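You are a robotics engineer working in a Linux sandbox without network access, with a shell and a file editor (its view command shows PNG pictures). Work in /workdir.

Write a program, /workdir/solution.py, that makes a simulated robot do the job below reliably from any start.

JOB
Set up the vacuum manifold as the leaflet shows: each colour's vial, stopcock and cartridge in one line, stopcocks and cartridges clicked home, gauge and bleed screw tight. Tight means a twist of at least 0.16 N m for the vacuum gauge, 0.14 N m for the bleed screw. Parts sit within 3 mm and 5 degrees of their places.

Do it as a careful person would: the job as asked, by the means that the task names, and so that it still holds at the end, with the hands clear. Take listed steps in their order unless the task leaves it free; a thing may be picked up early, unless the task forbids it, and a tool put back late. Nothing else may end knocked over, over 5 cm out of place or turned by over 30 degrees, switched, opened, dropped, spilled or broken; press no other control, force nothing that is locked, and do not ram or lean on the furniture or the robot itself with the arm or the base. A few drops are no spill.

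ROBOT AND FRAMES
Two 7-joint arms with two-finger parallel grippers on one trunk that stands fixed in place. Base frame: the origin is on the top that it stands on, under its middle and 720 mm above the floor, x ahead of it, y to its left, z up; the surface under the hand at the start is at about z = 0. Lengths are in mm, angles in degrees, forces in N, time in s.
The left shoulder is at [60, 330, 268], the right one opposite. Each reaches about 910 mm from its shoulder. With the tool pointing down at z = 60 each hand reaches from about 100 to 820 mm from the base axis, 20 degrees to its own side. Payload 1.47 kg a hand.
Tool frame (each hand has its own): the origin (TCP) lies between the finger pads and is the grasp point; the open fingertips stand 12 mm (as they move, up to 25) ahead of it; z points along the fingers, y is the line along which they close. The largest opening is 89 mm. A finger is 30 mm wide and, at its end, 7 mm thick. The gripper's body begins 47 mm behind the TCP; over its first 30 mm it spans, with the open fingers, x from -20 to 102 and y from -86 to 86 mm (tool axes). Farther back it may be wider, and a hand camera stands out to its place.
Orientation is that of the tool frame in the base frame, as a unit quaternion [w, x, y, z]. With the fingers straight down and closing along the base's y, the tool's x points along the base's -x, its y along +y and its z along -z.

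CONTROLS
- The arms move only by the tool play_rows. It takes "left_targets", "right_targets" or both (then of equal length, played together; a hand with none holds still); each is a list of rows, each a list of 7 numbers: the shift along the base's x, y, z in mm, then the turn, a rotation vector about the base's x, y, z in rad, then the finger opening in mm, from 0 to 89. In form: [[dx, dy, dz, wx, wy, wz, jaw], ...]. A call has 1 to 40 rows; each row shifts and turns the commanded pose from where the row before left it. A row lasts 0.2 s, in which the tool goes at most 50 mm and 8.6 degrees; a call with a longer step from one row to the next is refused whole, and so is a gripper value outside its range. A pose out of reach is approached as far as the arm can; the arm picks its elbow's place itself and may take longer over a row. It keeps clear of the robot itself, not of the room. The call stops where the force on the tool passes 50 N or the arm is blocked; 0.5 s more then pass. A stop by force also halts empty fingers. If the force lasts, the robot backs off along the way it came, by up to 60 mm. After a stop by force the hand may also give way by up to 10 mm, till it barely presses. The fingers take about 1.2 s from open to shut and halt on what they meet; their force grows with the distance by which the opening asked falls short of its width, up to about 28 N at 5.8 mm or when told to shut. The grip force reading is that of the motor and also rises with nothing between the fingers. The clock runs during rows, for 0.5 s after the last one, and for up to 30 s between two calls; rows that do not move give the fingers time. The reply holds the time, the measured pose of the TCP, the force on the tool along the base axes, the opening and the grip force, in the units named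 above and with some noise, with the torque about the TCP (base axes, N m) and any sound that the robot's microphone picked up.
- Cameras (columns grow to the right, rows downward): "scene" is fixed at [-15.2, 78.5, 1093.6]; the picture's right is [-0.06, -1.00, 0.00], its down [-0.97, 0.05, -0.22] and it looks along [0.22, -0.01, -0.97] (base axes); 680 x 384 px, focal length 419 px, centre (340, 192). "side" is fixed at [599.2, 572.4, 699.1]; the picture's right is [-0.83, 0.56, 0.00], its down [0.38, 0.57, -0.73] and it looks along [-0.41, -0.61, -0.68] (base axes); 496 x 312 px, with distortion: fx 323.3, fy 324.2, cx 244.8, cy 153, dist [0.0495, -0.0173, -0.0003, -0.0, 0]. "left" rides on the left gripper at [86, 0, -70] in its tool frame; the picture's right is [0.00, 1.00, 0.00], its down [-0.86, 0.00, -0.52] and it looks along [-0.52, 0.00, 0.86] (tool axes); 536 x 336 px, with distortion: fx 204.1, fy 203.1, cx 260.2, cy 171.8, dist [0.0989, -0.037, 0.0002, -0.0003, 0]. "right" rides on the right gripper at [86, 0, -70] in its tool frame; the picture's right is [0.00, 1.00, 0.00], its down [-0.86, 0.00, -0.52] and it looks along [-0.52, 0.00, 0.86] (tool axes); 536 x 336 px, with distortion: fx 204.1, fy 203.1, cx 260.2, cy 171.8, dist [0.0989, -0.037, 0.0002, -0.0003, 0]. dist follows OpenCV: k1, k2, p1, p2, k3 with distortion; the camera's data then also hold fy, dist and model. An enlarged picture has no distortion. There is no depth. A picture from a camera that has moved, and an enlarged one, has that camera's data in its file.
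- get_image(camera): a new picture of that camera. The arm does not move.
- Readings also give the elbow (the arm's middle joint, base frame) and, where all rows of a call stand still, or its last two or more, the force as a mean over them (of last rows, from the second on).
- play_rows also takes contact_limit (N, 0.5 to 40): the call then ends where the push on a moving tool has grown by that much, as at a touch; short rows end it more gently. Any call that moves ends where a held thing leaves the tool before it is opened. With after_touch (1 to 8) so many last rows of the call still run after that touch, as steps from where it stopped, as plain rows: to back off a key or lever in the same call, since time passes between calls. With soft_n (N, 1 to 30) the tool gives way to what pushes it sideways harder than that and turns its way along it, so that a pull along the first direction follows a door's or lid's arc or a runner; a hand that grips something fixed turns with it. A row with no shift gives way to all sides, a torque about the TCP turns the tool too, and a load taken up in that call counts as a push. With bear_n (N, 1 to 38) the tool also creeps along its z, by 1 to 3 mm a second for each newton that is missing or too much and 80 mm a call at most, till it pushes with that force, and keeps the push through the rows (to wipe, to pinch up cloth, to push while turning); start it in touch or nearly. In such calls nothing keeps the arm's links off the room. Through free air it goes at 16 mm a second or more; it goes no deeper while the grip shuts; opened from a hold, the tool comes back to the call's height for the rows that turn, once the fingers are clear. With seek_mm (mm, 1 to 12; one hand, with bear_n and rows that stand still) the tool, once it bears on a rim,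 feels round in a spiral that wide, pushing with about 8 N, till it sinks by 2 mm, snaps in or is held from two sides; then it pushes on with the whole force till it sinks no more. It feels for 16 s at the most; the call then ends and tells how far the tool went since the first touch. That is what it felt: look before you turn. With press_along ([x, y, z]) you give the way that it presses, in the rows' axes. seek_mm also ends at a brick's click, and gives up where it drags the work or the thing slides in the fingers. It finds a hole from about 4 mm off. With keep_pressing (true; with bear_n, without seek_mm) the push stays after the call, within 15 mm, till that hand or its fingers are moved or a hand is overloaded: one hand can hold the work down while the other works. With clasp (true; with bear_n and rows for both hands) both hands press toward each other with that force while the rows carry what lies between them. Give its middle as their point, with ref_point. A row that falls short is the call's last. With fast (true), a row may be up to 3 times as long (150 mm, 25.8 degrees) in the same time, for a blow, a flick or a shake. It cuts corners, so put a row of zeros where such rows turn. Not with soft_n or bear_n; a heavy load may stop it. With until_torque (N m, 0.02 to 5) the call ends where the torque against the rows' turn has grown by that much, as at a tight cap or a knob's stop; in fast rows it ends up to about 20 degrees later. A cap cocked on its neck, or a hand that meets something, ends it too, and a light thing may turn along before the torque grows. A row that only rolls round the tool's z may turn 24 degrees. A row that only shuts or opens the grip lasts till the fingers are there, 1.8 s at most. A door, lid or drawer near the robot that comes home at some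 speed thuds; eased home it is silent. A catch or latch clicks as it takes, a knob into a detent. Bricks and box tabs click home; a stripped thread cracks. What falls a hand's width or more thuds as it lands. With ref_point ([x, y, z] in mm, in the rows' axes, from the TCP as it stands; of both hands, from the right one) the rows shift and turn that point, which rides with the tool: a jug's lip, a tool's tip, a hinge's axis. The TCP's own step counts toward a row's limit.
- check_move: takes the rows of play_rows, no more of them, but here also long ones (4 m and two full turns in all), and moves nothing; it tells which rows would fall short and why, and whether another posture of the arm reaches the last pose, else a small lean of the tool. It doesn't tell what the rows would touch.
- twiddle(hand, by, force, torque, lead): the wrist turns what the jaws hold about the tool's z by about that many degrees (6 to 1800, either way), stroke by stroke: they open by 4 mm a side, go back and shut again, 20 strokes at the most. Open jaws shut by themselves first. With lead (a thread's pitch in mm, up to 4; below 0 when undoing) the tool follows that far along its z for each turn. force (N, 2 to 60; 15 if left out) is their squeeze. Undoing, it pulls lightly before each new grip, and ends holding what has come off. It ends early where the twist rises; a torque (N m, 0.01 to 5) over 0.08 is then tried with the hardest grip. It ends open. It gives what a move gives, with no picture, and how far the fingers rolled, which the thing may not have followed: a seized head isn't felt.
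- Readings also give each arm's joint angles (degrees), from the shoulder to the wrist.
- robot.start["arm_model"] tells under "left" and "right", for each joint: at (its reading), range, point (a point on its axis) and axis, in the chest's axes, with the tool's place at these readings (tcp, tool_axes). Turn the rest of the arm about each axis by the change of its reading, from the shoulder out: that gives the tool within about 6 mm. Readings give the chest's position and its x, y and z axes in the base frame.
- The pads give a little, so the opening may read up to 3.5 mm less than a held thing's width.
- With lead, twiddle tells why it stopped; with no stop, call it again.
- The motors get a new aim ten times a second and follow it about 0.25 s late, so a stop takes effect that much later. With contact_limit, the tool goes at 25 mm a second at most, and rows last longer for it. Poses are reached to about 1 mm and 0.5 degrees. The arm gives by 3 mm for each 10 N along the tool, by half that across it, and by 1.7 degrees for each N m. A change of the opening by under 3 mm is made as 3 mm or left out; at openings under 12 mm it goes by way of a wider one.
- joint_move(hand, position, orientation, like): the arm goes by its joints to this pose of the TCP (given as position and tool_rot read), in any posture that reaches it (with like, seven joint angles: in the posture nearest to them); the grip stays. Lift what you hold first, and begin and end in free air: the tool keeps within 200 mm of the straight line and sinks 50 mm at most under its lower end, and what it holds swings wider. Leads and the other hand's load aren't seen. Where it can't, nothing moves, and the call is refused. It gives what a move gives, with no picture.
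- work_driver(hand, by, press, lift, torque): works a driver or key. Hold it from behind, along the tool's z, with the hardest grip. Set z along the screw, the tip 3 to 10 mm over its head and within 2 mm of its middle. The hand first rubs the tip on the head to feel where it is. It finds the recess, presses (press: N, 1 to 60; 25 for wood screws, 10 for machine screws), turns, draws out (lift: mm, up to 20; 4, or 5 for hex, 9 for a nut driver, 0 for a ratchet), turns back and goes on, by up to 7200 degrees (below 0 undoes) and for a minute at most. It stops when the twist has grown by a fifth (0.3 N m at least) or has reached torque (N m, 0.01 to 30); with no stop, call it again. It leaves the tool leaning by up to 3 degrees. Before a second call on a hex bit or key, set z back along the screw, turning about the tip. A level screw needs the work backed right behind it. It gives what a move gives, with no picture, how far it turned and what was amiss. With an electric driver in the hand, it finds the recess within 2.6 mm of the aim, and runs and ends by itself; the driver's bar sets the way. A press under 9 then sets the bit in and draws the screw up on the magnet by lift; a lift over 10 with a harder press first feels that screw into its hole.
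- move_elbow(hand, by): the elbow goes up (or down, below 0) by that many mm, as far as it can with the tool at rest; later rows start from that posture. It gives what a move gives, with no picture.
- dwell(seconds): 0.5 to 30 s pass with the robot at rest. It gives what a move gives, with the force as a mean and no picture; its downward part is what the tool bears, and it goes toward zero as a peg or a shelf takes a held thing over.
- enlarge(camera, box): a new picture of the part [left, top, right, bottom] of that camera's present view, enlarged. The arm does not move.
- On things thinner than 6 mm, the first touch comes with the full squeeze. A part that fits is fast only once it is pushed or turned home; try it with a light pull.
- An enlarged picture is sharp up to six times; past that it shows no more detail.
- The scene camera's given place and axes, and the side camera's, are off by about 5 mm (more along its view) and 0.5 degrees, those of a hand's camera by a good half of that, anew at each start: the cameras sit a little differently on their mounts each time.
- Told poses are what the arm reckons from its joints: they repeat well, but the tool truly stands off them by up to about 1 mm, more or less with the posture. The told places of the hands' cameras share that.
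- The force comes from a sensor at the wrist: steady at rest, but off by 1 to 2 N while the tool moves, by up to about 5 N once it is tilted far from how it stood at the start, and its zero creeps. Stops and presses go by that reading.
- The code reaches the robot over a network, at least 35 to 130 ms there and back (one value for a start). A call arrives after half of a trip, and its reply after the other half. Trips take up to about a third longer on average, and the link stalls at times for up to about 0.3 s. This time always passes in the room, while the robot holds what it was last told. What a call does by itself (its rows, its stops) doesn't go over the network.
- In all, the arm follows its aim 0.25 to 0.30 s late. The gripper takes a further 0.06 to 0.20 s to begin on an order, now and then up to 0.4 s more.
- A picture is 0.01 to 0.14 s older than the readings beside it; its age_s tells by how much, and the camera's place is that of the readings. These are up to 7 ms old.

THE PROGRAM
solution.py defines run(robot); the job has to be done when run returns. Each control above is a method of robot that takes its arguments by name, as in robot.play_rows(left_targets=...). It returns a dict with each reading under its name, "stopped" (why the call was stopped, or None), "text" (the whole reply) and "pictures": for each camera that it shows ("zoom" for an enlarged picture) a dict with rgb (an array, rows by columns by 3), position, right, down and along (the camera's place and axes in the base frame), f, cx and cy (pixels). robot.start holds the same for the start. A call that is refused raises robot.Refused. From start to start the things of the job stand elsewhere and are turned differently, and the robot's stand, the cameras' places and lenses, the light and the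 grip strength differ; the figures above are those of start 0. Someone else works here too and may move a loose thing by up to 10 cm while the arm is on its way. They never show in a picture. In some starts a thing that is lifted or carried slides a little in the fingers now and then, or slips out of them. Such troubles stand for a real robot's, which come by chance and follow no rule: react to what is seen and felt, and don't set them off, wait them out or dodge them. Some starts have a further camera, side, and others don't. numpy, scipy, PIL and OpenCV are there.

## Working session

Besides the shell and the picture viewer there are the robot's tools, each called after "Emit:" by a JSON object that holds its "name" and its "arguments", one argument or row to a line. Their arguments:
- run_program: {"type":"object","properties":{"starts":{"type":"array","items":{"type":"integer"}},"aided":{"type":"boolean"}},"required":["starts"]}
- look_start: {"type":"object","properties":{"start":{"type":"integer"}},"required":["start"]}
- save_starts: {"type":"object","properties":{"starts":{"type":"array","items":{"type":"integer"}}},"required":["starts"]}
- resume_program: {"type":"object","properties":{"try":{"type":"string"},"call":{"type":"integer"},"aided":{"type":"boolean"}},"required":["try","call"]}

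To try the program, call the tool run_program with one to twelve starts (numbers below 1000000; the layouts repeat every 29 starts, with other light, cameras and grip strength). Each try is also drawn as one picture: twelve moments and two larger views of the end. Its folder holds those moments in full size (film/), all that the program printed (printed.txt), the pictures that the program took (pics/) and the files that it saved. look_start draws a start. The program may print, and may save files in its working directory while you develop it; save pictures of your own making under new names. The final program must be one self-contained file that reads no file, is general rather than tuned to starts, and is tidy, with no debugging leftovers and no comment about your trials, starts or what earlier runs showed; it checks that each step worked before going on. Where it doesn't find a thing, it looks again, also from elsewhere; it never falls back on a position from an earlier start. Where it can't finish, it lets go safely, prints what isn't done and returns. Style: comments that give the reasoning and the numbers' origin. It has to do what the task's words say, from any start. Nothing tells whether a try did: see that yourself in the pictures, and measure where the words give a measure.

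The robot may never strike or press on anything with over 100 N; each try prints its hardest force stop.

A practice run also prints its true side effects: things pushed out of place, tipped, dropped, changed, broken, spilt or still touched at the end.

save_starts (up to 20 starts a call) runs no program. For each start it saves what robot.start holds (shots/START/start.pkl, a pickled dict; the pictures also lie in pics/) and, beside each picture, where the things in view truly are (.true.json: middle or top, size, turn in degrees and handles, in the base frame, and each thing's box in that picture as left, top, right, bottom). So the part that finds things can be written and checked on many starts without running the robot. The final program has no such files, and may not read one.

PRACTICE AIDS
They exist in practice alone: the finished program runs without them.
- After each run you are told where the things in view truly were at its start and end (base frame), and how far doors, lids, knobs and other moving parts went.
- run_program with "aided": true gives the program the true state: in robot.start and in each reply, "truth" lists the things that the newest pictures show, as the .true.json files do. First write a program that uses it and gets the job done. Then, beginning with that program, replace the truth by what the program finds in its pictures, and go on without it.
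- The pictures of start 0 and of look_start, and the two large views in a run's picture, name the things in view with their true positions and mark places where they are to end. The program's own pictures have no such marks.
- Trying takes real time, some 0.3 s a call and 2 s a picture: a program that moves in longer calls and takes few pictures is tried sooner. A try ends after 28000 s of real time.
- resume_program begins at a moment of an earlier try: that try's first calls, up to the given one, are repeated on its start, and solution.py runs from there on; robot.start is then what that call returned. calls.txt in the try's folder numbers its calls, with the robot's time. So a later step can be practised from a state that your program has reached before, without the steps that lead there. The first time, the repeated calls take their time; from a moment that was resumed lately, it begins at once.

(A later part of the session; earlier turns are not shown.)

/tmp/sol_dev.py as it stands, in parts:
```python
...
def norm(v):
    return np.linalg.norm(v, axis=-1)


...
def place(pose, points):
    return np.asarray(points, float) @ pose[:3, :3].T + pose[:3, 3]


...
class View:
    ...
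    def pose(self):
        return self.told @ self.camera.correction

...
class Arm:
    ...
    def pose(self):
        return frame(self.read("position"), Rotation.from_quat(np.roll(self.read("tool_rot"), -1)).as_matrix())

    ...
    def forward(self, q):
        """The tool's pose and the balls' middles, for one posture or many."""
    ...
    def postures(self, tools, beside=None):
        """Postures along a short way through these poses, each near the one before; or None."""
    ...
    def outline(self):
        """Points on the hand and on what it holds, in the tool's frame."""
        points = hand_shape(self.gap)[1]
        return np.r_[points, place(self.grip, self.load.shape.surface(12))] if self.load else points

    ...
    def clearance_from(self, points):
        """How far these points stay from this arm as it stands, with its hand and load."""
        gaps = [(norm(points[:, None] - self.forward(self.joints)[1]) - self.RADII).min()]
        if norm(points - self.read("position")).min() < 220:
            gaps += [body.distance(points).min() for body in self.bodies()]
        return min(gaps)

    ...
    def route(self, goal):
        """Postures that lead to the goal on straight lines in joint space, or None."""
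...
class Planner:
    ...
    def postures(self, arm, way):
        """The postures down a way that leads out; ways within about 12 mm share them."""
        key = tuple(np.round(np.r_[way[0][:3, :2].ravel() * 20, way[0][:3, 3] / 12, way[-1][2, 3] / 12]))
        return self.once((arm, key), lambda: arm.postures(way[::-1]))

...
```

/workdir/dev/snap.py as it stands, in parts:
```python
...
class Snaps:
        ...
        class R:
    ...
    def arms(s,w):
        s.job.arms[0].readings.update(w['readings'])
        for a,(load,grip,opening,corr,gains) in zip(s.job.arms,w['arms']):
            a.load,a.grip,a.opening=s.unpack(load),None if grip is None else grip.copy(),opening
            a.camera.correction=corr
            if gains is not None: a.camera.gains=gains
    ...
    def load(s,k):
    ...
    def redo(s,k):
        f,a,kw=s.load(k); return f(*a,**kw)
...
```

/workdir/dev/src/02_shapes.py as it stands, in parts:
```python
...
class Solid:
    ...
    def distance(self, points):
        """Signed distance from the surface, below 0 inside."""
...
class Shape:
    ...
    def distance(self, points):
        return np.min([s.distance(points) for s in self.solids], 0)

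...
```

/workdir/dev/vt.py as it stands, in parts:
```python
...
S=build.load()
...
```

```bash
cd /workdir && cat > dev/noway3.py <<'EOF'
import sys,time
sys.path.insert(0,'/workdir/dev')
from snap import *
np.set_printoptions(precision=1,suppress=True,linewidth=200)
def parts(arm,q):
    self=arm; q=q[None]
    tool, balls = self.forward(q)
    room = self.room.distance(balls, (self.base, self.load), 100) - self.RADII
    column = self.base.distance(balls[:, 6:]) - self.RADII[6:]
    ends = tool[:, None, :3, 3] + self.ENDS @ tool[:, :3, :3].transpose(0, 2, 1)
    lower, radii = np.concatenate([balls[:, 7:], ends], 1), np.r_[self.RADII[7:], self.END_RADII]
    own = S.norm(lower[:, :, None] - balls[:, None, :3]) - radii[:, None] - self.RADII[:3]
    t2, others = self.other.forward(self.other.joints)
    others, r2 = np.r_[others, S.place(t2, self.ENDS)], np.r_[self.RADII, self.END_RADII]
    oth=(S.norm(balls[:, :, None] - others) - self.RADII[:, None] - r2).min()-15
    pts=S.place(tool[0],arm.outline())
    near=min([(t.distance(pts).min(),t.name) for t in arm.room.things if t.pose is not None])
    return 'tcp %s z %s q %s | room %.0f col %.0f own %.0f floor %.0f othercol %.0f other %.0f | hand-room %.1f %s hand-other %.0f low %.0f'%(tool[0,:3,3],np.round(tool[0,:3,2],2),np.degrees(q[0]).round(),room.min(),column.min(),own.min(),(balls[...,2]-self.RADII).min()-20,(self.other.base.distance(lower)-radii).min()-70,oth,near[0],near[1],arm.other.clearance_from(pts[::3]),pts[:,2].min())
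if __name__=='__main__':
  for spec in sys.argv[1:]:
    d,ks=spec.split(':'); R=Snaps(d)
    for k in ks.split(','):
        f,a,kw=R.load(int(k)); arm=f.__self__
        print('==',d,k,arm.name,'load',arm.load and arm.load.name,'other at',arm.other.pose[:3,3],'other load',arm.other.load and arm.other.load.name)
        print(' start',parts(arm,arm.joints)); print(' goal ',parts(arm,a[0]))
        t=time.time(); r=arm.route(a[0]); print(' route',None if r is None else len(r),'%.1fs'%(time.time()-t))
EOF
python dev/noway3.py 018_start59:106,109 018_start62:61,62,63 018_start64:25,71 018_start66:41 018_start67:17,30,42 018_start65:104,110,126,138
```

```text
== 018_start59 106 right load None other at [229.9 709.2 399.8] other load None
 start tcp [ 229.5 -709.7  399.4] z [-0.  0. -1.] q [-52. -11. -12. 100.  -2.  91. 116.] | room 28 col 292 own 242 floor 176 othercol 787 other 460 | hand-room 308.2 base hand-other 897 low 374
 goal  tcp [214.8 226.4  92.9] z [ 0.   0.1 -1. ] q [ 97.  28. -25. 107.  18.  42. 160.] | room 28 col 276 own 232 floor 176 othercol 4 other 65 | hand-room 26.5 manifold lid hand-other 63 low 66
 route None 0.0s
== 018_start59 109 right load None other at [230.7 709.4 400.5] other load None
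 start tcp [ 229.5 -709.7  399.4] z [-0.  0. -1.] q [-52. -11. -12. 100.  -2.  91. 116.] | room 28 col 292 own 242 floor 176 othercol 787 other 462 | hand-room 308.2 base hand-other 900 low 374
 goal  tcp [215.1 226.7  92.9] z [ 0.   0.1 -1. ] q [ 73.  26.   1. 108.   0.  41.  -8.] | room 28 col 275 own 232 floor 176 othercol 1 other 65 | hand-room 26.4 manifold lid hand-other 63 low 66
 route None 0.0s
== 018_start62 61 left load None other at [323.8 -94.1 175.8] other load bleed screw
 start tcp [231.6 709.5 400.2] z [-0.  0. -1.] q [ 53. -11.  11. 100.   2.  91.  64.] | room 28 col 292 own 242 floor 176 othercol 787 other 306 | hand-room 308.9 base hand-other 694 low 375
 goal  tcp [ 387.8 -192.8  296. ] z [-0.  0. -1.] q [-58.  30.  -0.  64.   0.  85.  62.] | room 28 col 351 own 271 floor 176 othercol 127 other 9 | hand-room 179.5 manifold lid hand-other 11 low 271
 route None 0.0s
== 018_start62 62 left load None other at [323.8 -94.1 175.8] other load bleed screw
 start tcp [231.6 709.5 400.2] z [-0.  0. -1.] q [ 53. -11.  11. 100.   2.  91.  64.] | room 28 col 292 own 242 floor 176 othercol 787 other 306 | hand-room 308.9 base hand-other 694 low 375
 goal  tcp [ 259.7 -192.8  296. ] z [-0.  0. -1.] q [-65.  16.  -5.  85.   1.  79. -10.] | room 28 col 318 own 257 floor 176 othercol 65 other -65 | hand-room 113.5 base hand-other -42 low 271
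 route None 0.0s
== 018_start62 63 left load None other at [323.8 -94.1 175.8] other load bleed screw
 start tcp [231.6 709.5 400.2] z [-0.  0. -1.] q [ 53. -11.  11. 100.   2.  91.  64.] | room 28 col 292 own 242 floor 176 othercol 787 other 306 | hand-room 308.9 base hand-other 694 low 375
 goal  tcp [ 323.8 -157.9  313.2] z [ 0. -0. -1.] q [-60.  15.  -2.  84.   1.  81.  28.] | room 28 col 321 own 259 floor 176 othercol 117 other -19 | hand-room 182.2 manifold lid hand-other -40 low 288
 route None 0.0s
== 018_start64 25 right load None other at [229.3 709.6 400.8] other load None
 start tcp [ 229.8 -710.1  399.4] z [ 0. -0. -1.] q [-51. -11. -13. 100.  -2.  90. 116.] | room 28 col 292 own 241 floor 176 othercol 787 other 459 | hand-room 308.1 base hand-other 896 low 374
 goal  tcp [257.8 304.2 153.2] z [-0.  0. -1.] q [72. 44.  2. 66. -1. 70.  2.] | room 28 col 356 own 270 floor 176 othercol 12 other 71 | hand-room 49.7 yellow vial hand-other 71 low 128
 route None 1.8s
== 018_start64 71 left load yellow stopcock other at [328.  112.  228.7] other load None
 start tcp [330.5 220.5 189.8] z [-0.  -0.7 -0.7] q [ 17. -29.  -6. 158. -51.  74. -70.] | room 28 col 100 own 115 floor 176 othercol 491 other 147 | hand-room 106.0 vacuum gauge hand-other 60 low 139
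 goal  tcp [319.8 -19.9 174.7] z [-0.  0. -1.] q [-49.  -3.  -4. 129.  -0.  54.  36.] | room 28 col 206 own 199 floor 176 othercol 176 other -91 | hand-room 21.5 manifold lid hand-other -26 low 132
 route None 0.0s
== 018_start66 41 right load manifold lid other at [230.9 708.8 400.1] other load None
 start tcp [171.5 190.3 101. ] z [ 0.   0.2 -1. ] q [113.  19. -36. 124.  20.  31. 165.] | room 28 col 227 own 208 floor 176 othercol 4 other 74 | hand-room 38.4 tank hand-other 68 low 55
 goal  tcp [361.7 113.3 158.2] z [-0.  -0.2 -1. ] q [ 55.  24.   4.  95.  -8.  71. -28.] | room 28 col 300 own 247 floor 176 othercol 157 other 223 | hand-room 20.1 tank hand-other 219 low 112
 route None 1.0s
== 018_start67 17 right load None other at [229.3 710.4 399.9] other load None
 start tcp [328.9  31.9 131.8] z [-0.3 -0.  -0.9] q [ 49.  13.  -2. 116.  14.  66.  40.] | room 28 col 248 own 221 floor 176 othercol 233 other 310 | hand-room 23.2 tank hand-other 290 low 102
 goal  tcp [259.3 368.3 152.9] z [ 0.1  0.1 -1. ] q [74. 58.  1. 43. -4. 74. 26.] | room 28 col 379 own 275 floor 176 othercol 1 other 49 | hand-room 49.5 blue vial hand-other 62 low 126
 route None 0.0s
== 018_start67 30 right load None other at [229.  709.6 399.7] other load None
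 start tcp [ 230.4 -709.8  399.4] z [-0. -0. -1.] q [-51. -11. -12. 100.  -2.  90. 116.] | room 28 col 292 own 242 floor 176 othercol 787 other 460 | hand-room 308.6 base hand-other 896 low 374
 goal  tcp [262.7 367.  152.9] z [ 0.   0.1 -1. ] q [72. 57.  4. 45. -3. 72. -2.] | room 28 col 378 own 275 floor 176 othercol 13 other 59 | hand-room 49.5 blue vial hand-other 68 low 126
 route None 1.5s
== 018_start67 42 right load None other at [229.3 709.5 399.8] other load None
 start tcp [ 230.4 -709.8  399.4] z [-0. -0. -1.] q [-51. -11. -12. 100.  -2.  90. 116.] | room 28 col 292 own 242 floor 176 othercol 787 other 459 | hand-room 308.6 base hand-other 896 low 374
 goal  tcp [261.2 367.4 152.9] z [ 0.1  0.1 -1. ] q [  66.   58.   20.   45.  -18.   74. -164.] | room 28 col 379 own 275 floor 176 othercol 1 other 60 | hand-room 49.5 blue vial hand-other 62 low 126
 route None 0.0s
== 018_start65 104 right load None other at [230.  709.4 399.9] other load None
 start tcp [201.3 -12.8 168.8] z [ 0. -0. -1.] q [ 69. -20.  -3. 147.  -1.  53.  67.] | room 28 col 150 own 154 floor 176 othercol 184 other 234 | hand-room 85.8 manifold lid hand-other 236 low 144
 goal  tcp [ -7.2 144.4 183.1] z [ 0. -0. -1.] q [ 99.   4.  -1. 119.   0.  56.  98.] | room 28 col 236 own 215 floor 176 othercol 10 other 42 | hand-room 48.2 mast hand-other 60 low 158
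 route None 0.0s
== 018_start65 110 right load None other at [229.5 709.8 399.7] other load None
 start tcp [ 247.2 -113.8  182.7] z [-0.  0. -1.] q [  64.  -36.  -15.  156.  -10.   60. -153.] | room 28 col 114 own 100 floor 176 othercol 295 other 344 | hand-room 100.0 manifold lid hand-other 342 low 158
 goal  tcp [303.  281.4 184.3] z [ 0.  0. -1.] q [ 69.  41.  -1.  66.   1.  73. -82.] | room 28 col 355 own 271 floor 176 othercol 1 other 123 | hand-room 58.9 manifold lid hand-other 63 low 160
 route None 0.0s
== 018_start65 126 left load None other at [ 229.4 -710.5  399.8] other load None
 start tcp [242.6  52.4 182.2] z [-0.  0. -1.] q [-60. -24.   4. 148.   2.  56. 152.] | room 28 col 146 own 150 floor 176 othercol 237 other 286 | hand-room 62.1 manifold lid hand-other 278 low 159
 goal  tcp [ 133.2 -137.2  182.5] z [ 0. -0. -1.] q [-65.   4. -16. 121.   1.  56. 128.] | room 28 col 231 own 213 floor 176 othercol 19 other 69 | hand-room 70.1 base hand-other 61 low 160
 route None 0.0s
== 018_start65 138 left load None other at [ 228.9 -710.8  399.9] other load None
 start tcp [ 451.4 -152.2  169.1] z [-0. -0. -1.] q [-54.  32.   4.  82.  -3.  65. 101.] | room 28 col 328 own 260 floor 176 othercol 177 other 280 | hand-room 122.8 leaflet hand-other 244 low 146
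 goal  tcp [571.5 790.4 183.1] z [ 0. -0. -1.] q [ 42.  51.   0.  48.  -0.  80. 132.] | room 28 col 373 own 275 floor 176 othercol 922 other 501 | hand-room 30.7 wall hand-other 1048 low 160
 route None 1.0s
```

```bash
cd /workdir && for s in 64 67 66 59; do echo == $s; grep -n "^PICK\|^SETBACK\|^SET \|^PASS" runs/018_start$s/log.txt | cut -c1-140 | head -24; done
```

```text
== 64
64:PICK green vial left set in cost 0.1 tool [[395.5, 313.6, 88.1] z[0.0, 0.0, -1.0] x[0.9, -0.43, 0.0]] w 16.57 30.57 grip [[0.0, -0.0, 83.
75:SET green vial left [[324.1, -60.4, 91.3] z[0.001, -0.004, -1.0] x[-1.0, 0.0, -0.0]] cost 0.0
117:PICK red vial left set in cost 0.1 tool [[349.9, 309.5, 88.1] z[0.0, 0.0, -1.0] x[0.99, -0.16, -0.0]] w 16.57 30.57 grip [[0.0, -0.0, 83
128:SET red vial left [[324.7, 22.5, 90.8] z[-0.008, -0.005, -1.0] x[-1.0, 0.0, 0.01]] cost 0.0
169:PICK yellow vial right set in cost 0.3 tool [[257.8, 304.2, 88.1] z[-0.0, 0.0, -1.0] x[0.32, 0.95, 0.0]] w 16.6 30.6 grip [[0.0, 0.0, 83
173:SETBACK the right arm has no clear way
193:PICK yellow vial right set in cost 0.3 tool [[257.7, 304.1, 88.1] z[0.0, -0.0, -1.0] x[-0.54, -0.84, 0.0]] w 16.6 30.6 grip [[-0.0, -0.0
208:SET yellow vial right [[324.6, -19.5, 91.4] z[0.002, -0.001, -1.0] x[1.0, -0.0, 0.0]] cost 0.0
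242:PICK blue vial right set in cost 0.3 tool [[304.0, 307.4, 88.1] z[0.0, 0.0, -1.0] x[-0.51, 0.86, 0.0]] w 16.5 30.5 grip [[0.0, 0.0, 83.1
254:SET blue vial right [[322.6, -102.5, 91.1] z[-0.003, -0.002, -1.0] x[-1.0, 0.0, 0.0]] cost 0.0
283:PICK manifold lid left set in cost 0.0 tool [[201.4, 81.8, 46.1] z[0.0, 0.0, -1.0] x[0.31, -0.95, -0.0]] w 10.0 24.0 grip [[-0.0, 31.0, 
294:SET manifold lid left [[360.1, -39.4, 131.0] z[0.006, -0.001, -1.0] x[0.0, -1.0, 0.0]] cost 0.0
326:PICK bleed screw right set in cost 0.13 tool [[498.3, -331.4, 43.5] z[-0.0, 0.0, -1.0] x[0.18, 0.98, -0.0]] w 23.56 37.56 grip [[0.0, 0.
337:SET bleed screw right [[325.0, -144.6, 145.7] z[0.0, -0.003, -1.0] x[0.0, 1.0, -0.0]] cost 0.0
369:PICK vacuum gauge left set in cost 0.25 tool [[116.8, -112.5, 47.5] z[-0.0, -0.0, -1.0] x[-0.94, 0.35, -0.0]] w 39.78 53.78 grip [[-0.0,
383:SET vacuum gauge left [[324.2, 66.6, 150.7] z[-0.001, -0.006, -1.0] x[-1.0, -0.0, 0.0]] cost 0.0
414:PICK yellow stopcock right pass cost 2.16 tool [[303.6, -428.0, 28.1] z[-0.079, -0.069, -0.995] x[-0.75, -0.65, 0.1]] w 18.1 32.1 grip [
426:PASS yellow stopcock right [[327.6, 171.9, 175.7] z[-0.0, 0.744, -0.668] x[-0.0, 0.67, 0.74]] cost 0.53 grip [[0.0, -2.6, 43.5] z[0.0, 0
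445:SET yellow stopcock left [[319.8, -19.9, 147.6] z[-0.0, 0.005, -1.0] x[0.01, -1.0, -0.0]] cost 0.09
447:SETBACK the left arm has no clear way
450:SET yellow stopcock left [[319.8, -19.9, 147.6] z[-0.0, 0.005, -1.0] x[0.01, -1.0, -0.0]] cost 1.59
452:SETBACK the left arm has no clear way
457:SETBACK the left arm has no clear way
462:SETBACK the left arm has no clear way
== 67
63:PICK yellow vial right set in cost 1.76 tool [[223.1, 380.3, 87.2] z[-0.293, 0.176, -0.94] x[0.81, -0.48, -0.34]] w 16.6 30.6 grip [[23.1
75:SET yellow vial right [[330.1, 30.5, 89.7] z[-0.341, -0.0, -0.94] x[0.94, -0.0, -0.34]] cost 0.0
117:PICK blue vial right set in cost 0.65 tool [[263.4, 373.5, 88.0] z[0.067, 0.08, -0.995] x[0.64, 0.76, 0.1]] w 16.6 30.6 grip [[-7.1, -0.
121:SETBACK the right arm has no clear way
138:PICK green vial left set in cost 0.1 tool [[355.0, 358.8, 88.1] z[-0.0, 0.0, -1.0] x[0.73, 0.68, 0.0]] w 16.6 30.6 grip [[0.0, 0.0, 83.1
149:SET green vial left [[323.7, -11.6, 90.3] z[0.004, -0.001, -1.0] x[-1.0, 0.0, -0.0]] cost 0.0
191:PICK blue vial right set in cost 0.65 tool [[263.9, 373.7, 88.0] z[0.024, 0.102, -0.995] x[0.23, 0.97, 0.1]] w 16.57 30.57 grip [[-7.1, 
195:SETBACK the right arm has no clear way
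212:PICK red vial left set in cost 0.45 tool [[310.0, 368.4, 88.0] z[-0.022, -0.102, -0.995] x[-0.21, -0.97, 0.1]] w 16.57 30.57 grip [[-7.1
223:SET red vial left [[325.8, 72.6, 91.4] z[-0.105, -0.002, -0.994] x[-0.99, 0.0, 0.1]] cost 0.0
254:PICK blue vial right set in cost 0.65 tool [[263.8, 373.5, 88.0] z[0.045, 0.094, -0.995] x[-0.43, -0.9, -0.1]] w 16.6 30.6 grip [[7.1, -
258:SETBACK the right arm has no clear way
270:PICK blue vial right set in cost 0.65 tool [[264.7, 373.1, 88.0] z[0.005, 0.104, -0.995] x[-0.05, -0.99, -0.1]] w 16.5 30.5 grip [[7.1, 
284:SET blue vial right [[322.8, -53.6, 90.5] z[0.097, 0.001, -0.995] x[-1.0, 0.0, -0.1]] cost 0.0
311:PICK manifold lid left set in cost 0.0 tool [[329.4, 275.5, 46.1] z[0.0, -0.0, -1.0] x[1.0, 0.04, 0.0]] w 10.0 24.0 grip [[0.0, 31.0, 46
323:SET manifold lid left [[361.6, 10.1, 132.3] z[0.002, -0.0, -1.0] x[0.0, -1.0, 0.0]] cost 0.33
357:PICK bleed screw right set in cost 0.13 tool [[502.0, -325.1, 43.5] z[0.0, 0.0, -1.0] x[0.32, -0.95, -0.0]] w 23.56 37.56 grip [[0.0, -0
369:SET bleed screw right [[324.4, -94.7, 146.2] z[0.002, -0.003, -1.0] x[0.0, 1.0, -0.0]] cost 0.0
410:PICK vacuum gauge left set in cost 0.05 tool [[187.7, 29.3, 47.5] z[-0.0, -0.0, -1.0] x[0.42, -0.91, -0.0]] w 39.79 53.79 grip [[-0.0, -
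421:SET vacuum gauge left [[324.9, 113.8, 151.0] z[0.001, -0.002, -1.0] x[-0.0, -1.0, 0.0]] cost 0.0
452:PICK red stopcock right pass cost 2.11 tool [[180.1, -82.2, 26.7] z[-0.0, 0.0, -1.0] x[-0.84, -0.55, 0.0]] w 18.1 32.1 grip [[0.0, 2.6, 
465:PASS red stopcock right [[330.0, -225.1, 175.6] z[-0.0, 0.706, -0.708] x[-0.0, -0.71, -0.71]] cost 0.52 grip [[0.0, -2.6, 43.5] z[0.0, 0
483:SET red stopcock left [[321.5, 73.0, 147.0] z[-0.0, 0.002, -1.0] x[0.0, -1.0, -0.0]] cost 0.0
513:PICK blue stopcock left pass cost 2.63 tool [[425.5, 58.2, 26.7] z[-0.0, -0.0, -1.0] x[0.92, -0.38, -0.0]] w 18.1 32.1 grip [[0.0, 2.6, 
== 66
65:PICK yellow vial left set in cost 0.1 tool [[324.0, 381.4, 88.1] z[-0.0, 0.0, -1.0] x[-0.55, -0.83, -0.0]] w 16.6 30.6 grip [[-0.0, -0.0,
76:SET yellow vial left [[323.6, 130.7, 90.9] z[0.0, 0.0, -1.0] x[1.0, -0.0, 0.0]] cost 0.0
121:PICK blue vial left set in cost 0.1 tool [[365.0, 402.0, 88.1] z[-0.0, -0.0, -1.0] x[0.27, -0.96, -0.0]] w 16.57 30.57 grip [[-0.0, -0.0
132:SET blue vial left [[323.7, 46.8, 89.5] z[0.002, 0.001, -1.0] x[-1.0, 0.0, -0.0]] cost 0.0
169:PICK red vial left set in cost 0.1 tool [[405.9, 423.3, 88.1] z[-0.0, -0.0, -1.0] x[0.46, -0.89, -0.0]] w 16.6 30.6 grip [[-0.0, 0.0, 83
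180:SET red vial left [[324.1, 173.4, 90.9] z[-0.004, 0.002, -1.0] x[-1.0, 0.0, 0.0]] cost 0.0
212:PICK green vial left set in cost 0.1 tool [[446.7, 444.2, 88.1] z[0.0, -0.0, -1.0] x[-0.27, -0.96, 0.0]] w 16.57 30.57 grip [[-0.0, -0.0
223:SET green vial left [[324.0, 88.7, 91.6] z[-0.001, -0.002, -1.0] x[-1.0, 0.0, 0.0]] cost 0.0
256:PICK manifold lid right set in cost 1.03 tool [[172.1, 189.9, 45.7] z[0.043, 0.203, -0.978] x[-0.2, -0.96, -0.21]] w 10.0 24.0 grip [[6.
270:SET manifold lid right [[361.8, 113.4, 132.1] z[-0.002, -0.201, -0.98] x[-0.0, 0.98, -0.2]] cost 0.0
272:SETBACK the right arm has no clear way
275:SET manifold lid right [[361.8, 113.4, 132.1] z[-0.002, -0.201, -0.98] x[-0.0, 0.98, -0.2]] cost 1.5
277:SETBACK the right arm has no clear way
282:SETBACK the right arm has no clear way
287:SETBACK the right arm has no clear way
305:PICK manifold lid right set in cost 0.7 tool [[161.1, 151.7, 46.1] z[0.0, -0.0, -1.0] x[-0.0, -1.0, -0.0]] w 10.0 24.0 grip [[-0.0, -31.
319:SET manifold lid right [[361.8, 110.1, 132.4] z[0.004, -0.007, -1.0] x[0.0, 1.0, -0.01]] cost 3.0
352:PICK vacuum gauge right set in cost 0.05 tool [[458.4, -90.5, 47.5] z[0.0, 0.0, -1.0] x[0.87, -0.49, -0.0]] w 39.79 53.79 grip [[-0.0, -
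363:SET vacuum gauge right [[323.9, 214.2, 150.7] z[-0.002, -0.0, -1.0] x[0.0, 1.0, -0.0]] cost 0.0
399:PICK bleed screw right set in cost 0.13 tool [[474.6, -184.5, 43.5] z[-0.0, -0.0, -1.0] x[1.0, -0.01, -0.0]] w 23.6 37.6 grip [[0.0, 0.0
410:SET bleed screw right [[323.1, 3.0, 146.4] z[-0.0, -0.002, -1.0] x[0.0, 1.0, -0.0]] cost 0.0
438:PICK red stopcock left pass cost 2.31 tool [[121.0, -145.6, 26.7] z[0.0, 0.0, -1.0] x[-0.98, 0.18, 0.0]] w 18.1 32.1 grip [[-0.0, -2.6, 
453:PASS red stopcock left [[329.9, -74.9, 174.8] z[-0.0, -0.706, -0.708] x[-0.0, -0.71, 0.71]] cost 0.27 grip [[0.0, -2.6, 43.5] z[0.0, 0.0
471:SET red stopcock right [[322.2, 170.5, 147.1] z[0.0, 0.001, -1.0] x[-0.0, -1.0, -0.0]] cost 0.0
== 59
73:PICK red vial left set in cost 0.1 tool [[306.2, 530.4, 88.1] z[0.0, 0.0, -1.0] x[-0.68, 0.73, 0.0]] w 16.6 30.6 grip [[0.0, -0.0, 83.1] 
84:SET red vial left [[324.2, 272.8, 90.2] z[-0.002, 0.004, -1.0] x[1.0, -0.0, -0.0]] cost 0.13
117:PICK green vial left set in cost 0.1 tool [[351.9, 532.5, 88.1] z[-0.0, -0.0, -1.0] x[0.55, -0.83, 0.0]] w 16.6 30.6 grip [[-0.0, -0.0, 
128:SET green vial left [[324.3, 188.5, 90.9] z[-0.0, -0.0, -1.0] x[-1.0, -0.0, 0.0]] cost 0.0
167:PICK yellow vial left set in cost 0.45 tool [[213.4, 527.2, 88.0] z[0.024, -0.102, -0.995] x[-0.22, 0.97, -0.1]] w 16.5 30.5 grip [[7.1,
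178:SET yellow vial left [[325.6, 231.0, 90.1] z[-0.104, 0.002, -0.995] x[0.99, 0.0, -0.1]] cost 0.0
210:PICK blue vial left set in cost 0.1 tool [[259.8, 528.6, 88.1] z[0.0, -0.0, -1.0] x[0.13, 0.99, -0.0]] w 16.5 30.5 grip [[0.0, -0.0, 83.
221:SET blue vial left [[323.3, 146.5, 90.6] z[0.003, -0.003, -1.0] x[-1.0, -0.0, -0.0]] cost 0.0
250:PICK manifold lid left set in cost 0.77 tool [[268.7, 450.0, 46.0] z[-0.103, -0.016, -0.995] x[0.98, 0.16, -0.1]] w 10.0 24.0 grip [[3.2
261:SET manifold lid left [[360.6, 208.6, 132.6] z[0.005, 0.108, -0.994] x[-0.0, -0.99, -0.11]] cost 0.0
292:PICK vacuum gauge right set in cost 0.18 tool [[87.8, 64.9, 47.5] z[-0.0, 0.0, -1.0] x[0.78, 0.63, -0.0]] w 39.8 53.8 grip [[0.0, 0.0, 4
306:SET vacuum gauge right [[323.2, 314.1, 151.4] z[-0.004, -0.001, -1.0] x[-0.0, 1.0, -0.0]] cost 0.0
343:PICK bleed screw left set in cost 0.47 tool [[408.0, 156.7, 43.5] z[0.0, -0.0, -1.0] x[1.0, 0.07, 0.0]] w 23.56 37.56 grip [[0.0, 0.0, 4
354:SET bleed screw left [[324.1, 105.5, 145.5] z[-0.004, 0.006, -1.0] x[-0.0, 1.0, 0.01]] cost 0.0
383:PICK red stopcock right pass cost 2.31 tool [[183.3, 100.0, 26.7] z[-0.0, -0.0, -1.0] x[-0.88, -0.48, -0.0]] w 18.1 32.1 grip [[-0.0, -2
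399:PASS red stopcock right [[327.8, -28.4, 176.5] z[-0.0, 0.707, -0.708] x[-0.0, 0.71, 0.71]] cost 0.02 grip [[0.0, -2.6, 43.5] z[0.0, 0.0,
417:SET red stopcock left [[322.4, 272.9, 147.9] z[0.0, 0.001, -1.0] x[-0.0, -1.0, -0.0]] cost 0.0
449:PICK green stopcock left pass cost 5.81 tool [[90.0, -84.6, 29.6] z[-0.018, 0.155, -0.988] x[-0.99, -0.12, -0.0]] w 15.55 22.55 grip [[4
465:PASS green stopcock left [[332.3, 30.7, 174.6] z[-0.0, -0.706, -0.708] x[-0.0, -0.71, 0.71]] cost 0.05 grip [[0.0, -2.6, 43.5] z[0.0, 0.
484:SET green stopcock right [[320.6, 190.0, 147.6] z[0.0, -0.005, -1.0] x[0.0, -1.0, 0.0]] cost 0.0
518:PICK yellow stopcock left pass cost 2.11 tool [[461.2, 64.4, 26.7] z[-0.0, -0.0, -1.0] x[-0.59, -0.81, -0.0]] w 18.1 32.1 grip [[-0.0, -
530:PASS yellow stopcock left [[329.8, 25.4, 174.5] z[-0.0, -0.707, -0.707] x[-0.0, -0.71, 0.71]] cost 0.02 grip [[0.0, -2.6, 43.5] z[0.0, 0
548:SET yellow stopcock right [[320.7, 231.4, 147.7] z[-0.0, 0.0, -1.0] x[0.0, -1.0, -0.0]] cost 0.0
579:PICK blue stopcock left pass cost 2.74 tool [[473.4, 161.4, 28.1] z[0.031, 0.1, -0.995] x[0.3, 0.95, 0.1]] w 18.1 32.1 grip [[0.0, -2.6,
```

```bash
cd /workdir && sed -n 420,452p runs/018_start64/log.txt | cut -c1-260; echo; sed -n 555,602p runs/018_start66/log.txt | cut -c1-420
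```

```text
   . 674.3 #288 r play_  [307.8, -424.4, 83.2] F [0.1, -0.5, -0.3] gap 32.4 
   . 678.5 #289 r play_ {'contact_limit': 4} [303.5, -428.6, 27.8] F [-0.3, -0.5, 0.0] gap 32.4 
   . 679.7 #290 r play_  [303.7, -428.5, 28.6] F [-0.1, -0.8, 2.1] gap 13.1 
   . 681.2 #291 r play_  [303.2, -428.7, 83.7] F [-0.1, -0.5, -0.4] gap 13.1 
@66 seating took 0.0
@67 meeting took 0.1
PASS yellow stopcock right [[327.6, 171.9, 175.7] z[-0.0, 0.744, -0.668] x[-0.0, 0.67, 0.74]] cost 0.53 grip [[0.0, -2.6, 43.5] z[0.0, 0.0, -1.0] x[0.0, 1.0, 0.0]]
   . 682.7 #292 l play_  [323.2, 66.6, 179.1] F [0.4, -0.1, -0.9] gap 31.5 
   . 685.3 #293 l joint {'dq': 0.3} [466.1, 396.1, 290.2] F [0.5, 0.1, -0.7] gap 31.5 
   . 687.1 #294 l joint {'dq': 0.5} [229.5, 708.8, 400.3] F [0.5, 0.0, -0.9] gap 31.5 
   . 690.4 #295 r joint {'dq': 6.0} [488.0, -519.1, 420.2] F [-0.7, -0.7, 0.4] gap 12.9 
   . 692.5 #296 r joint {'dq': 1.3} [596.0, -132.3, 381.7] F [-0.6, -0.3, -0.3] gap 12.9 
   . 695.3 #297 r joint {'dq': 1.3} [327.8, 171.2, 175.9] F [-0.5, -0.4, -0.4] gap 12.9 
   . 699.7 #298 l joint {'dq': 0.5} [329.7, 303.4, 263.2] F [0.1, -0.2, -0.9] gap 31.5 
@68 fit_grip
fit_grip yellow stopcock 2 0.74 tip,top moved [[-0.15, -0.76, 0.21], [-0.13, -0.61, -0.05]] grip [[0.3, -0.8, 22.5] z[0.995, 0.006, 0.098] x[-0.04, 0.94, 0.33]] pic #300 err [-1.1, 1.3, 0.4] tilt 47/48 yaw 133.0
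   . 701.5 #302 l play_  [330.4, 240.1, 207.1] F [0.5, 0.0, -0.5] gap 31.5 
@69 fit_grip
fit_grip yellow stopcock 3 0.73 tip,top moved [[-0.12, -0.14, 0.12], [-0.12, -0.02, 0.15]] grip [[0.2, -1.0, 22.6] z[0.995, 0.011, 0.099] x[-0.04, 0.95, 0.32]] pic #303 err [-1.1, 1.3, 0.2] tilt 47/48 yaw 133.0
   . 702.7 #305 l play_  [330.7, 238.8, 206.9] F [0.5, 0.0, -0.7] gap 31.5 
   . 705.3 #306 l play_ {'contact_limit': 4} [330.8, 220.8, 190.2] F [0.2, 0.0, -0.4] gap 31.5 
   . 706.7 #307 l play_  [330.9, 220.8, 190.1] F [0.6, 0.1, -0.5] gap 18.4 
   . 707.9 #308 r play_  [328.1, 171.4, 176.0] F [-0.7, -0.5, 0.0] gap 26.9 
   . 709.5 #309 r play_  [328.0, 112.0, 228.7] F [-0.3, -0.6, -0.3] gap 26.9 
@70 seating took 0.0
SET yellow stopcock left [[319.8, -19.9, 147.6] z[-0.0, 0.005, -1.0] x[0.01, -1.0, -0.0]] cost 0.09
@71 NOWAY the left arm has no clear way
SETBACK the left arm has no clear way
   . 734.8 #310 l play_  [330.8, 220.8, 190.1] F [0.1, -0.1, -0.6] gap 18.4 
@72 seating took 0.0
SET yellow stopcock left [[319.8, -19.9, 147.6] z[-0.0, 0.005, -1.0] x[0.01, -1.0, -0.0]] cost 1.59
@73 NOWAY the left arm has no clear way
SETBACK the left arm has no clear way

   . 841.9 #393 r joint {'dq': 0.5} [307.0, -309.2, 170.2] F [0.0, -0.8, -0.1] gap 32.1 
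   . 844.8 #395 r joint {'dq': 1.7} [244.3, -200.9, 158.1] F [0.2, -0.3, -0.3] gap 32.1 
@95 locate
  fit_at yellow stopcock 0 [[167.9, -306.8, 6.5] z[1.0, 0.004, 0.028] x[0.03, 0.23, -0.97]] 0.81 [[167.8, -306.7, 6.5] z[1.0, 0.001, 0.0] x[0.0, -0.94, -0.34]]
  fit_at yellow cartridge 0 [[164.2, -305.3, -28.3] z[0.439, -0.025, 0.898] x[-0.06, 1.0, 0.06]] 0.15 [[182.7, -307.4, 73.0] z[0.0, -0.0, -1.0] x[0.98, 0.22, -0.0]]
locate yellow stopcock 0.81 [[167.8, -306.7, 6.5] z[1.0, 0.001, 0.0] x[0.0, -0.94, -0.34]] rivals [0.15] pic #396 err [0.0, -0.1, 0.6] tilt 90/90 yaw 91.0
@96 picking took 1.2
PICK yellow stopcock right pass cost 5.38 tool [[169.8, -309.3, 29.3] z[-0.208, -0.0, -0.978] x[0.98, 0.0, -0.21]] w 18.1 32.1 grip [[2.7, -2.6, 22.7] z[0.978, -0.0, -0.208] x[0.07, 0.94, 0.33]] pic #396 err [0.0, -0.1, 0.6] tilt 90/90 yaw 91.0
   . 847.7 #397 r play_  [244.4, -200.8, 158.2] F [0.1, -0.3, -0.2] gap 32.1 
   . 850.4 #398 r joint {'dq': 1.4} [495.3, -366.8, 294.3] F [0.4, -0.8, -0.2] gap 32.1 
   . 854.7 #401 r play_  [241.3, -412.0, 140.9] F [-0.2, -0.6, 0.1] gap 32.1 
   . 857.0 #402 r joint {'dq': 0.8} [404.2, -440.2, 322.3] F [0.3, -1.0, 0.0] gap 32.1 
   . 861.6 #405 r play_  [183.5, -309.3, 92.2] F [-0.1, -0.3, -0.5] gap 32.1 
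   . right check_move ['right hand would fall short: row 2 (row 2: joint 2, 4 at its end (1 is at the shoulder); short by 12.0 mm and 0.0 degrees; another posture of the arm reaches the last pose)']
SETBACK the right arm can't reach all the way
   . 864.0 #407 r joint {'dq': 1.4} [291.6, -248.4, 169.3] F [-0.1, -0.7, -0.4] gap 32.1 
   . 866.3 #409 r joint {'dq': 0.9} [243.0, -418.9, 170.2] F [0.4, -0.4, -0.2] gap 32.1 
@97 locate
  fit_at yellow stopcock 0.84 [[168.0, -307.0, 7.3] z[1.0, 0.014, -0.026] x[0.01, -0.95, -0.32]] 0.81 [[167.8, -306.8, 6.5] z[1.0, 0.007, -0.0] x[0.01, -0.94, -0.34]]
  fit_at yellow cartridge 0 [[201.5, -299.1, -30.6] z[-0.317, -0.188, 0.93] x[0.87, -0.44, 0.21]] 0.11 [[183.2, -307.3, 73.0] z[-0.0, 0.0, -1.0] x[1.0, 0.05, -0.0]]
locate yellow stopcock 0.84 [[167.8, -306.8, 6.5] z[1.0, 0.007, -0.0] x[0.01, -0.94, -0.34]] rivals [0.11] pic #410 err [0.1, -0.1, 0.6] tilt 90/90 yaw 91.0
@98 picking took 1.7
PICK yellow stopcock right pass cost 6.86 tool [[171.5, -309.3, 28.1] z[-0.105, -0.001, -0.995] x[0.99, 0.01, -0.1]] w 18.1 32.1 grip [[-1.4, -2.6, 21.9] z[0.995, 0.0, -0.105] x[0.04, 0.94, 0.34]] pic #410 err [0.1, -0.1, 0.6] tilt 90/90 yaw 91.0
   . 869.6 #411 r play_  [243.2, -418.8, 170.2] F [0.2, -0.6, -0.1] gap 32.1 
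   . 872.0 #412 r joint {'dq': 5.9} [430.9, -467.6, 335.0] F [0.3, -1.0, 0.0] gap 32.1 
   . right check_move ["right hand would fall short: row 8 (row 8: the arm would meet the robot's body; short by 4.0 mm and 1.0 degrees; another posture of the arm reaches the last pose)"]
   . 875.1 #415 l joint {'dq': 1.0} [453.4, 408.8, 284.8] F [-0.4, 0.0, 0.1] gap 32.4 
   . 877.7 #416 l joint {'dq': 0.4} [231.0, 709.8, 399.5] F [0.0, 0.1, 0.4] gap 32.4 
   . right check_move ["right hand would fall short: row 8 (row 8: the arm would meet the robot's body; short by 4.0 mm and 1.0 degrees; another posture of the arm reaches the last pose)"]
@99 NOWAY joint_move was refused: it found no way there; nothing moved
SETBACK joint_move was refused: it found no way there; nothing moved
   . 880.6 #419 r joint {'dq': 1.5} [306.7, -310.4, 169.3] F [0.0, -0.5, -0.3] gap 32.1 
   . 882.6 #421 r joint {'dq': 1.8} [244.7, -201.2, 157.9] F [0.1, -0.1, 0.0] gap 32.1 
@100 locate
  fit_at yellow stopcock 0 [[167.8, -306.5, 5.9] z[0.999, -0.002, 0.037] x[0.04, 0.24, -0.97]] 0.8 [[167.8, -306.5, 6.5] z[1.0, 0.002, 0.0] x[0.0, -0.94, -0.34]]
  fit_at yellow cartridge 0 [[163.4, -304.9, -29.0] z[0.449, -0.027, 0.893] x[0.01, 1.0, 0.02]] 0.15 [[182.7, -307.2, 73.0] z[0.0, 0.0, -1.0] x[0.96, 0.27, 0.0]]
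locate yellow stopcock 0.8 [[167.8, -306.5, 6.5] z[1.0, 0.002, 0.0] x[0.0, -0.94, -0.34]] rivals [0.15] pic #422 err [-0.0, 0.0, 0.6] tilt 90/90 yaw 91.0
@101 picking took 2.7
PICK yellow stopcock right pass cost 8.38 tool [[169.8, -309.1, 29.3] z[-0.208, -0.0, -0.978] x[0.98, 0.0, -0.21]] w 18.1 32.1 grip [[2.7, -2.6, 22.7] z[0.978, -0.0, -0.208] x[0.07, 0.94, 0.33]] pic #422 err [-0.0, 0.0, 0.6] tilt 90/90 yaw 91.0
   . 887.2 #423 r play_  [244.7, -201.2, 157.9] F [0.0, -0.3, -0.1] gap 32.1 
   . 890.1 #424 r joint {'dq': 1.2} [495.4, -367.0, 293.9] F [0.3, -0.4, -0.4] gap 32.1 
   . 894.2 #427 r play_  [240.7, -412.5, 141.5] F [0.2, -0.7, -0.2] gap 32.1 
   . 896.5 #428 r joint {'dq': 0.9} [403.3, -441.0, 323.3] F [0.2, -0.9, -0.3] gap 32.1 
   . 901.1 #431 r play_  [184.7, -308.3, 92.9] F [0.2, -0.6, -0.3] gap 32.1 
   . right check_move ['right hand would fall short: row 2 (row 2: joint 2, 4 at its end (1 is at the shoulder); short by 11.0 mm and 0.0 degrees; another posture of the arm reaches the last pose)']
SETBACK the right arm can't reach all the way
   . 903.7 #433 r joint {'dq': 0.5} [315.1, -417.9, 169.2] F [0.4, -0.6, -0.9] gap 32.1 
   . 906.0 #435 r joint {'dq': 0.9} [347.1, -359.5, 193.8] F [0.2, -0.4, -0.2] gap 32.1 
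```

```bash
cd /workdir && grep -h "check_move" runs/01[678]_*/log.txt | sed 's/short by.*degrees//' | sed 's/row [0-9]*//g' | sort | uniq -c | sort -rn | head -20; grep -h "refused" runs/01[678]_*/log.txt | sed 's/@[0-9]*//' | sort | uniq -c; python - <<'EOF'
import sys
sys.path.insert(0,'/workdir/dev')
from noway3 import *
R=Snaps('018_start66')
print(np.degrees(R.job.arms[1].limits))
print(R.job.arms[1].robot.start['arm_model']['right']['range'])
for k in (96,98,101):
    plan=R.redo(k); arm=plan.arm
    for q in arm.postures(plan.way[::-1]): print(parts(arm,q))
EOF
sed -n 602,640p runs/018_start66/log.txt | cut -c1-300
```

```text
      8    . right check_move ['right hand would fall short:  (: the arm would meet the other arm;  about the base axes)']
      2    . right check_move ['right hand would fall short: , 8 (: the arm would meet the other arm;  about the base axes)']
      2    . right check_move ['right hand would fall short: , 7, 8 (: the arm would meet the other arm;  about the base axes)']
      2    . right check_move ['right hand would fall short:  (: joint 2, 4 at its end (1 is at the shoulder); ; another posture of the arm reaches the last pose)']
      2    . right check_move ["right hand would fall short:  (: the arm would meet the robot's body; ; another posture of the arm reaches the last pose)"]
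      2    . left check_move ['left hand would fall short: , 6, 7, 8 (: the arm would meet the other arm;  about the base axes)']
      1    . left check_move ['left hand would fall short: , 7, 8 (: joint 1 at its end (1 is at the shoulder);  about the base axes)']
      1    . left check_move ['left hand would fall short: , 4, 5, 6, 7, 8 (: the arm would meet the other arm; ; another posture of the arm reaches the last pose)']
      1    . left check_move ['left hand would fall short: , 2, 3, 4, 5, 6, 7, 8 (: the arm would meet the other arm; ; another posture of the arm reaches the last pose)']
      1    . left check_move ['left hand would fall short:  (: the arm would meet the other arm;  about the base axes)']
     13  NOWAY joint_move was refused: it found no way there; nothing moved
      5 SETBACK joint_move was refused: it found no way there; nothing moved
[[-175.  175.]
 [ -88.  118.]
 [-175.  175.]
 [  -3.  174.]
 [-175.  175.]
 [ -95.  142.]
 [-175.  175.]]
[[-175.0, 175.0], [-116.0, 118.0], [-175.0, 175.0], [-3.0, 181.0], [-175.0, 175.0], [-95.0, 178.0], [-175.0, 175.0]]
tcp [ 183.4 -309.2   92.9] z [-0.2 -0.  -1. ] q [ -88.  -59.   68.  165. -131.  -70.  112.] | room 28 col 57 own 40 floor 176 othercol 468 other 140 | hand-room 25.8 base hand-other 339 low 65
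tcp [ 183.4 -309.2   92.9] z [-0.2 -0.  -1. ] q [ -88.  -59.   68.  165. -131.  -70.  112.] | room 28 col 57 own 40 floor 176 othercol 468 other 140 | hand-room 25.8 base hand-other 339 low 65
tcp [ 169.8 -309.3   29.3] z [-0.2 -0.  -1. ] q [ -93.  -41.   82.  169. -125.  -48.  114.] | room 28 col 44 own 45 floor 146 othercol 465 other 183 | hand-room 6.9 yellow stopcock hand-other 369 low 2
tcp [ 178.3 -309.3  164.8] z [-0.1 -0.  -1. ] q [ -69.  -54.   43.  161. -149.  -73.  126.] | room 28 col 35 own 3 floor 176 othercol 465 other 221 | hand-room 11.9 base hand-other 322 low 138
tcp [ 178.3 -309.3   92.8] z [-0.1 -0.  -1. ] q [ -72.  -46.   55.  168. -139.  -57.  124.] | room 28 col 33 own 24 floor 176 othercol 465 other 220 | hand-room 11.9 base hand-other 341 low 66
tcp [ 171.5 -309.3   28.1] z [-0.1 -0.  -1. ] q [ -73.  -19.   66.  169. -145.  -30.  138.] | room 28 col 27 own 22 floor 148 othercol 464 other 244 | hand-room 5.1 base hand-other 369 low 2
tcp [ 183.3 -309.1   92.8] z [-0.2 -0.  -1. ] q [ -88.  -59.   68.  165. -131.  -70.  112.] | room 28 col 57 own 39 floor 176 othercol 468 other 244 | hand-room 25.7 base hand-other 525 low 65
tcp [ 183.3 -309.1   92.8] z [-0.2 -0.  -1. ] q [ -88.  -59.   68.  165. -131.  -70.  112.] | room 28 col 57 own 39 floor 176 othercol 468 other 244 | hand-room 25.7 base hand-other 525 low 65
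tcp [ 169.8 -309.1   29.3] z [-0.2 -0.  -1. ] q [ -93.  -41.   82.  169. -125.  -48.  114.] | room 28 col 44 own 45 floor 146 othercol 465 other 305 | hand-room 6.9 yellow stopcock hand-other 531 low 2
   . 906.0 #435 r joint {'dq': 0.9} [347.1, -359.5, 193.8] F [0.2, -0.4, -0.2] gap 32.1 
@102 locate
  fit_at blue stopcock 0.79 [[391.1, -304.9, 7.0] z[-0.918, -0.396, -0.016] x[-0.35, 0.83, -0.43]] 0.75 [[391.1, -304.9, 6.5] z[-0.918, -0.398, -0.0] x[-0.37, 0.86, -0.34]]
  fit_at blue cartridge 0 [[341.2, -309.8, -24.3] z[0.755, -0.047, 0.654] x[0.06, 1.0, -0.0]] 0.17 [[376.4, -310.9, 73.0] z[0.0, 0.0, -1.0] x[0.97, -0.25, 0.0]]
locate blue stopcock 0.79 [[391.1, -304.9, 6.5] z[-0.918, -0.398, -0.0] x[-0.37, 0.86, -0.34]] rivals [0.17] pic #436 err [0.1, -0.3, 0.6] tilt 90/90 yaw -66.0
@103 locate
  fit_at yellow cartridge 0.84 [[334.9, -263.7, 7.4] z[0.944, -0.328, 0.04] x[0.33, 0.94, 0.01]] 0.85 [[334.9, -263.9, 7.2] z[0.945, -0.324, 0.047] x[0.32, 0.95, -0.0]]
  fit_at yellow stopcock 0.28 [[368.3, -277.1, 20.4] z[0.85, -0.305, -0.43] x[0.53, 0.55, 0.65]] 0.17 [[375.4, -267.8, 6.5] z[0.519, -0.855, -0.0] x[-0.8, -0.49, -0.34]]
locate yellow cartridge 0.85 [[334.9, -263.9, 7.2] z[0.945, -0.324, 0.047] x[0.32, 0.95, -0.0]] rivals [0.28] pic #436 err [0.6, -0.8, -0.1] tilt 87/87 yaw 161.0
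@104 picking took 2.1
PICK blue stopcock right lay aside cost 8.72 tool [[357.2, -316.8, 28.1] z[0.096, 0.042, -0.995] x[0.91, 0.4, 0.1]] w 18.1 32.1 grip [[33.4, 2.6, 25.3] z[-0.995, 0.0, -0.105] x[-0.04, -0.94, 0.34]] pic #436 err [0.1, -0.3, 0.6] tilt 90/90 yaw -66.0
   . 910.8 #437 r play_  [347.2, -359.5, 193.8] F [0.4, -0.6, -0.4] gap 32.1 
   . 912.6 #438 r joint {'dq': 1.3} [351.2, -319.8, 92.5] F [0.2, -0.6, -0.4] gap 32.1 
   . 913.6 #440 r play_  [351.0, -319.9, 92.5] F [0.1, -0.8, -0.4] gap 32.1 
@105 track
track blue stopcock 0.85 [[391.0, -304.5, 6.5] z[-0.922, -0.388, -0.0] x[-0.36, 0.87, -0.34]] moved 0.52 pic #441 err [-0.0, 0.2, 0.6] tilt 90/90 yaw -66.0
   . 914.6 #442 r play_  [350.9, -317.8, 82.8] F [0.2, -0.6, -0.2] gap 32.1 
   . 919.1 #443 r play_ {'contact_limit': 4} [357.5, -315.8, 28.5] F [0.0, -0.5, 0.1] gap 32.1 
   . 920.5 #444 r play_  [357.5, -315.8, 28.5] F [0.2, -0.7, 0.1] gap 12.4 
   . 922.1 #445 r play_  [357.4, -316.4, 85.4] F [0.3, -1.0, -0.7] gap 12.4 
@106 staging took 0.3
ASIDE blue stopcock right [[180.1, 89.3, 28.5] z[-0.105, 0.0, -0.995] x[-0.99, 0.0, 0.1]]
   . 925.9 #446 r joint {'dq': 2.7} [179.6, 89.1, 228.4] F [0.2, -0.7, -0.3] gap 12.7 
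   . 927.3 #447 r joint {'dq': 7.0} [180.4, 89.1, 88.3] F [0.1, -0.2, -0.3] gap 12.4 
   . 928.3 #449 r play_  [180.1, 89.3, 88.4] F [-0.1, -0.5, -0.4] gap 12.7 
   . 932.8 #450 r play_ {'contact_limit': 3} [180.3, 89.1, 28.4] F [0.1, -0.5, 0.1] gap 12.4 ["stopped in row 20 (right hand): the force on the tool changed by as much as was asked; the commanded pose now lies on the row's line, as far along as the tool got"]
   . 934.1 #451 r play_  [180.2, 89.1, 28.3] F [-0.1, -0.4, -0.4] gap 26.7 
   . 935.6 #452 r play_  [180.3, 89.1, 84.8] F [0.0, -0.2, -0.4] gap 26.7 
   . 938.0 #453 r joint {'dq': 1.6} [171.5, 56.7, 225.1] F [-0.1, -0.2, -0.3] gap 26.7 
   . 940.8 #454 r joint {'dq': 1.3} [478.0, -293.8, 314.0] F [0.1, -0.5, 0.0] gap 26.7 
   . 943.5 #455 r joint {'dq': 1.0} [232.0, -709.4, 400.0] F [0.3, -0.5, 0.0] gap 26.7 
   . 946.2 #456 l joint {'dq': 1.1} [411.7, 397.0, 293.8] F [-0.2, 0.1, 0.4] gap 32.4 
   . 948.6 #457 l joint {'dq': 0.4} [269.0, 150.8, 170.1] F [-0.3, -0.1, 0.1] gap 32.4 
   . 951.1 #459 l joint {'dq': 2.0} [221.2, -20.0, 170.0] F [-0.2, 0.1, 0.2] gap 32.4 
@107 locate
  fit_at blue stopcock 0.83 [[145.8, 89.8, 6.2] z[1.0, -0.001, -0.01] x[-0.0, -0.98, -0.19]] 0.82 [[145.9, 89.9, 6.5] z[1.0, -0.009, -0.0] x[-0.01, -0.94, -0.34]]
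  fit_at blue cartridge 0 [[163.9, 94.0, -46.3] z[-0.049, -0.065, 0.997] x[0.94, -0.33, 0.02]] 0.13 [[160.3, 89.4, 73.0] z[-0.0, 0.0, -1.0] x[1.0, 0.02, -0.0]]
locate blue stopcock 0.83 [[145.9, 89.9, 6.5] z[1.0, -0.009, -0.0] x[-0.01, -0.94, -0.34]] rivals [0.13] pic #460 err [0.1, -0.7, -0.4] tilt 90/90 yaw 90.0
@108 picking took 0.4
```

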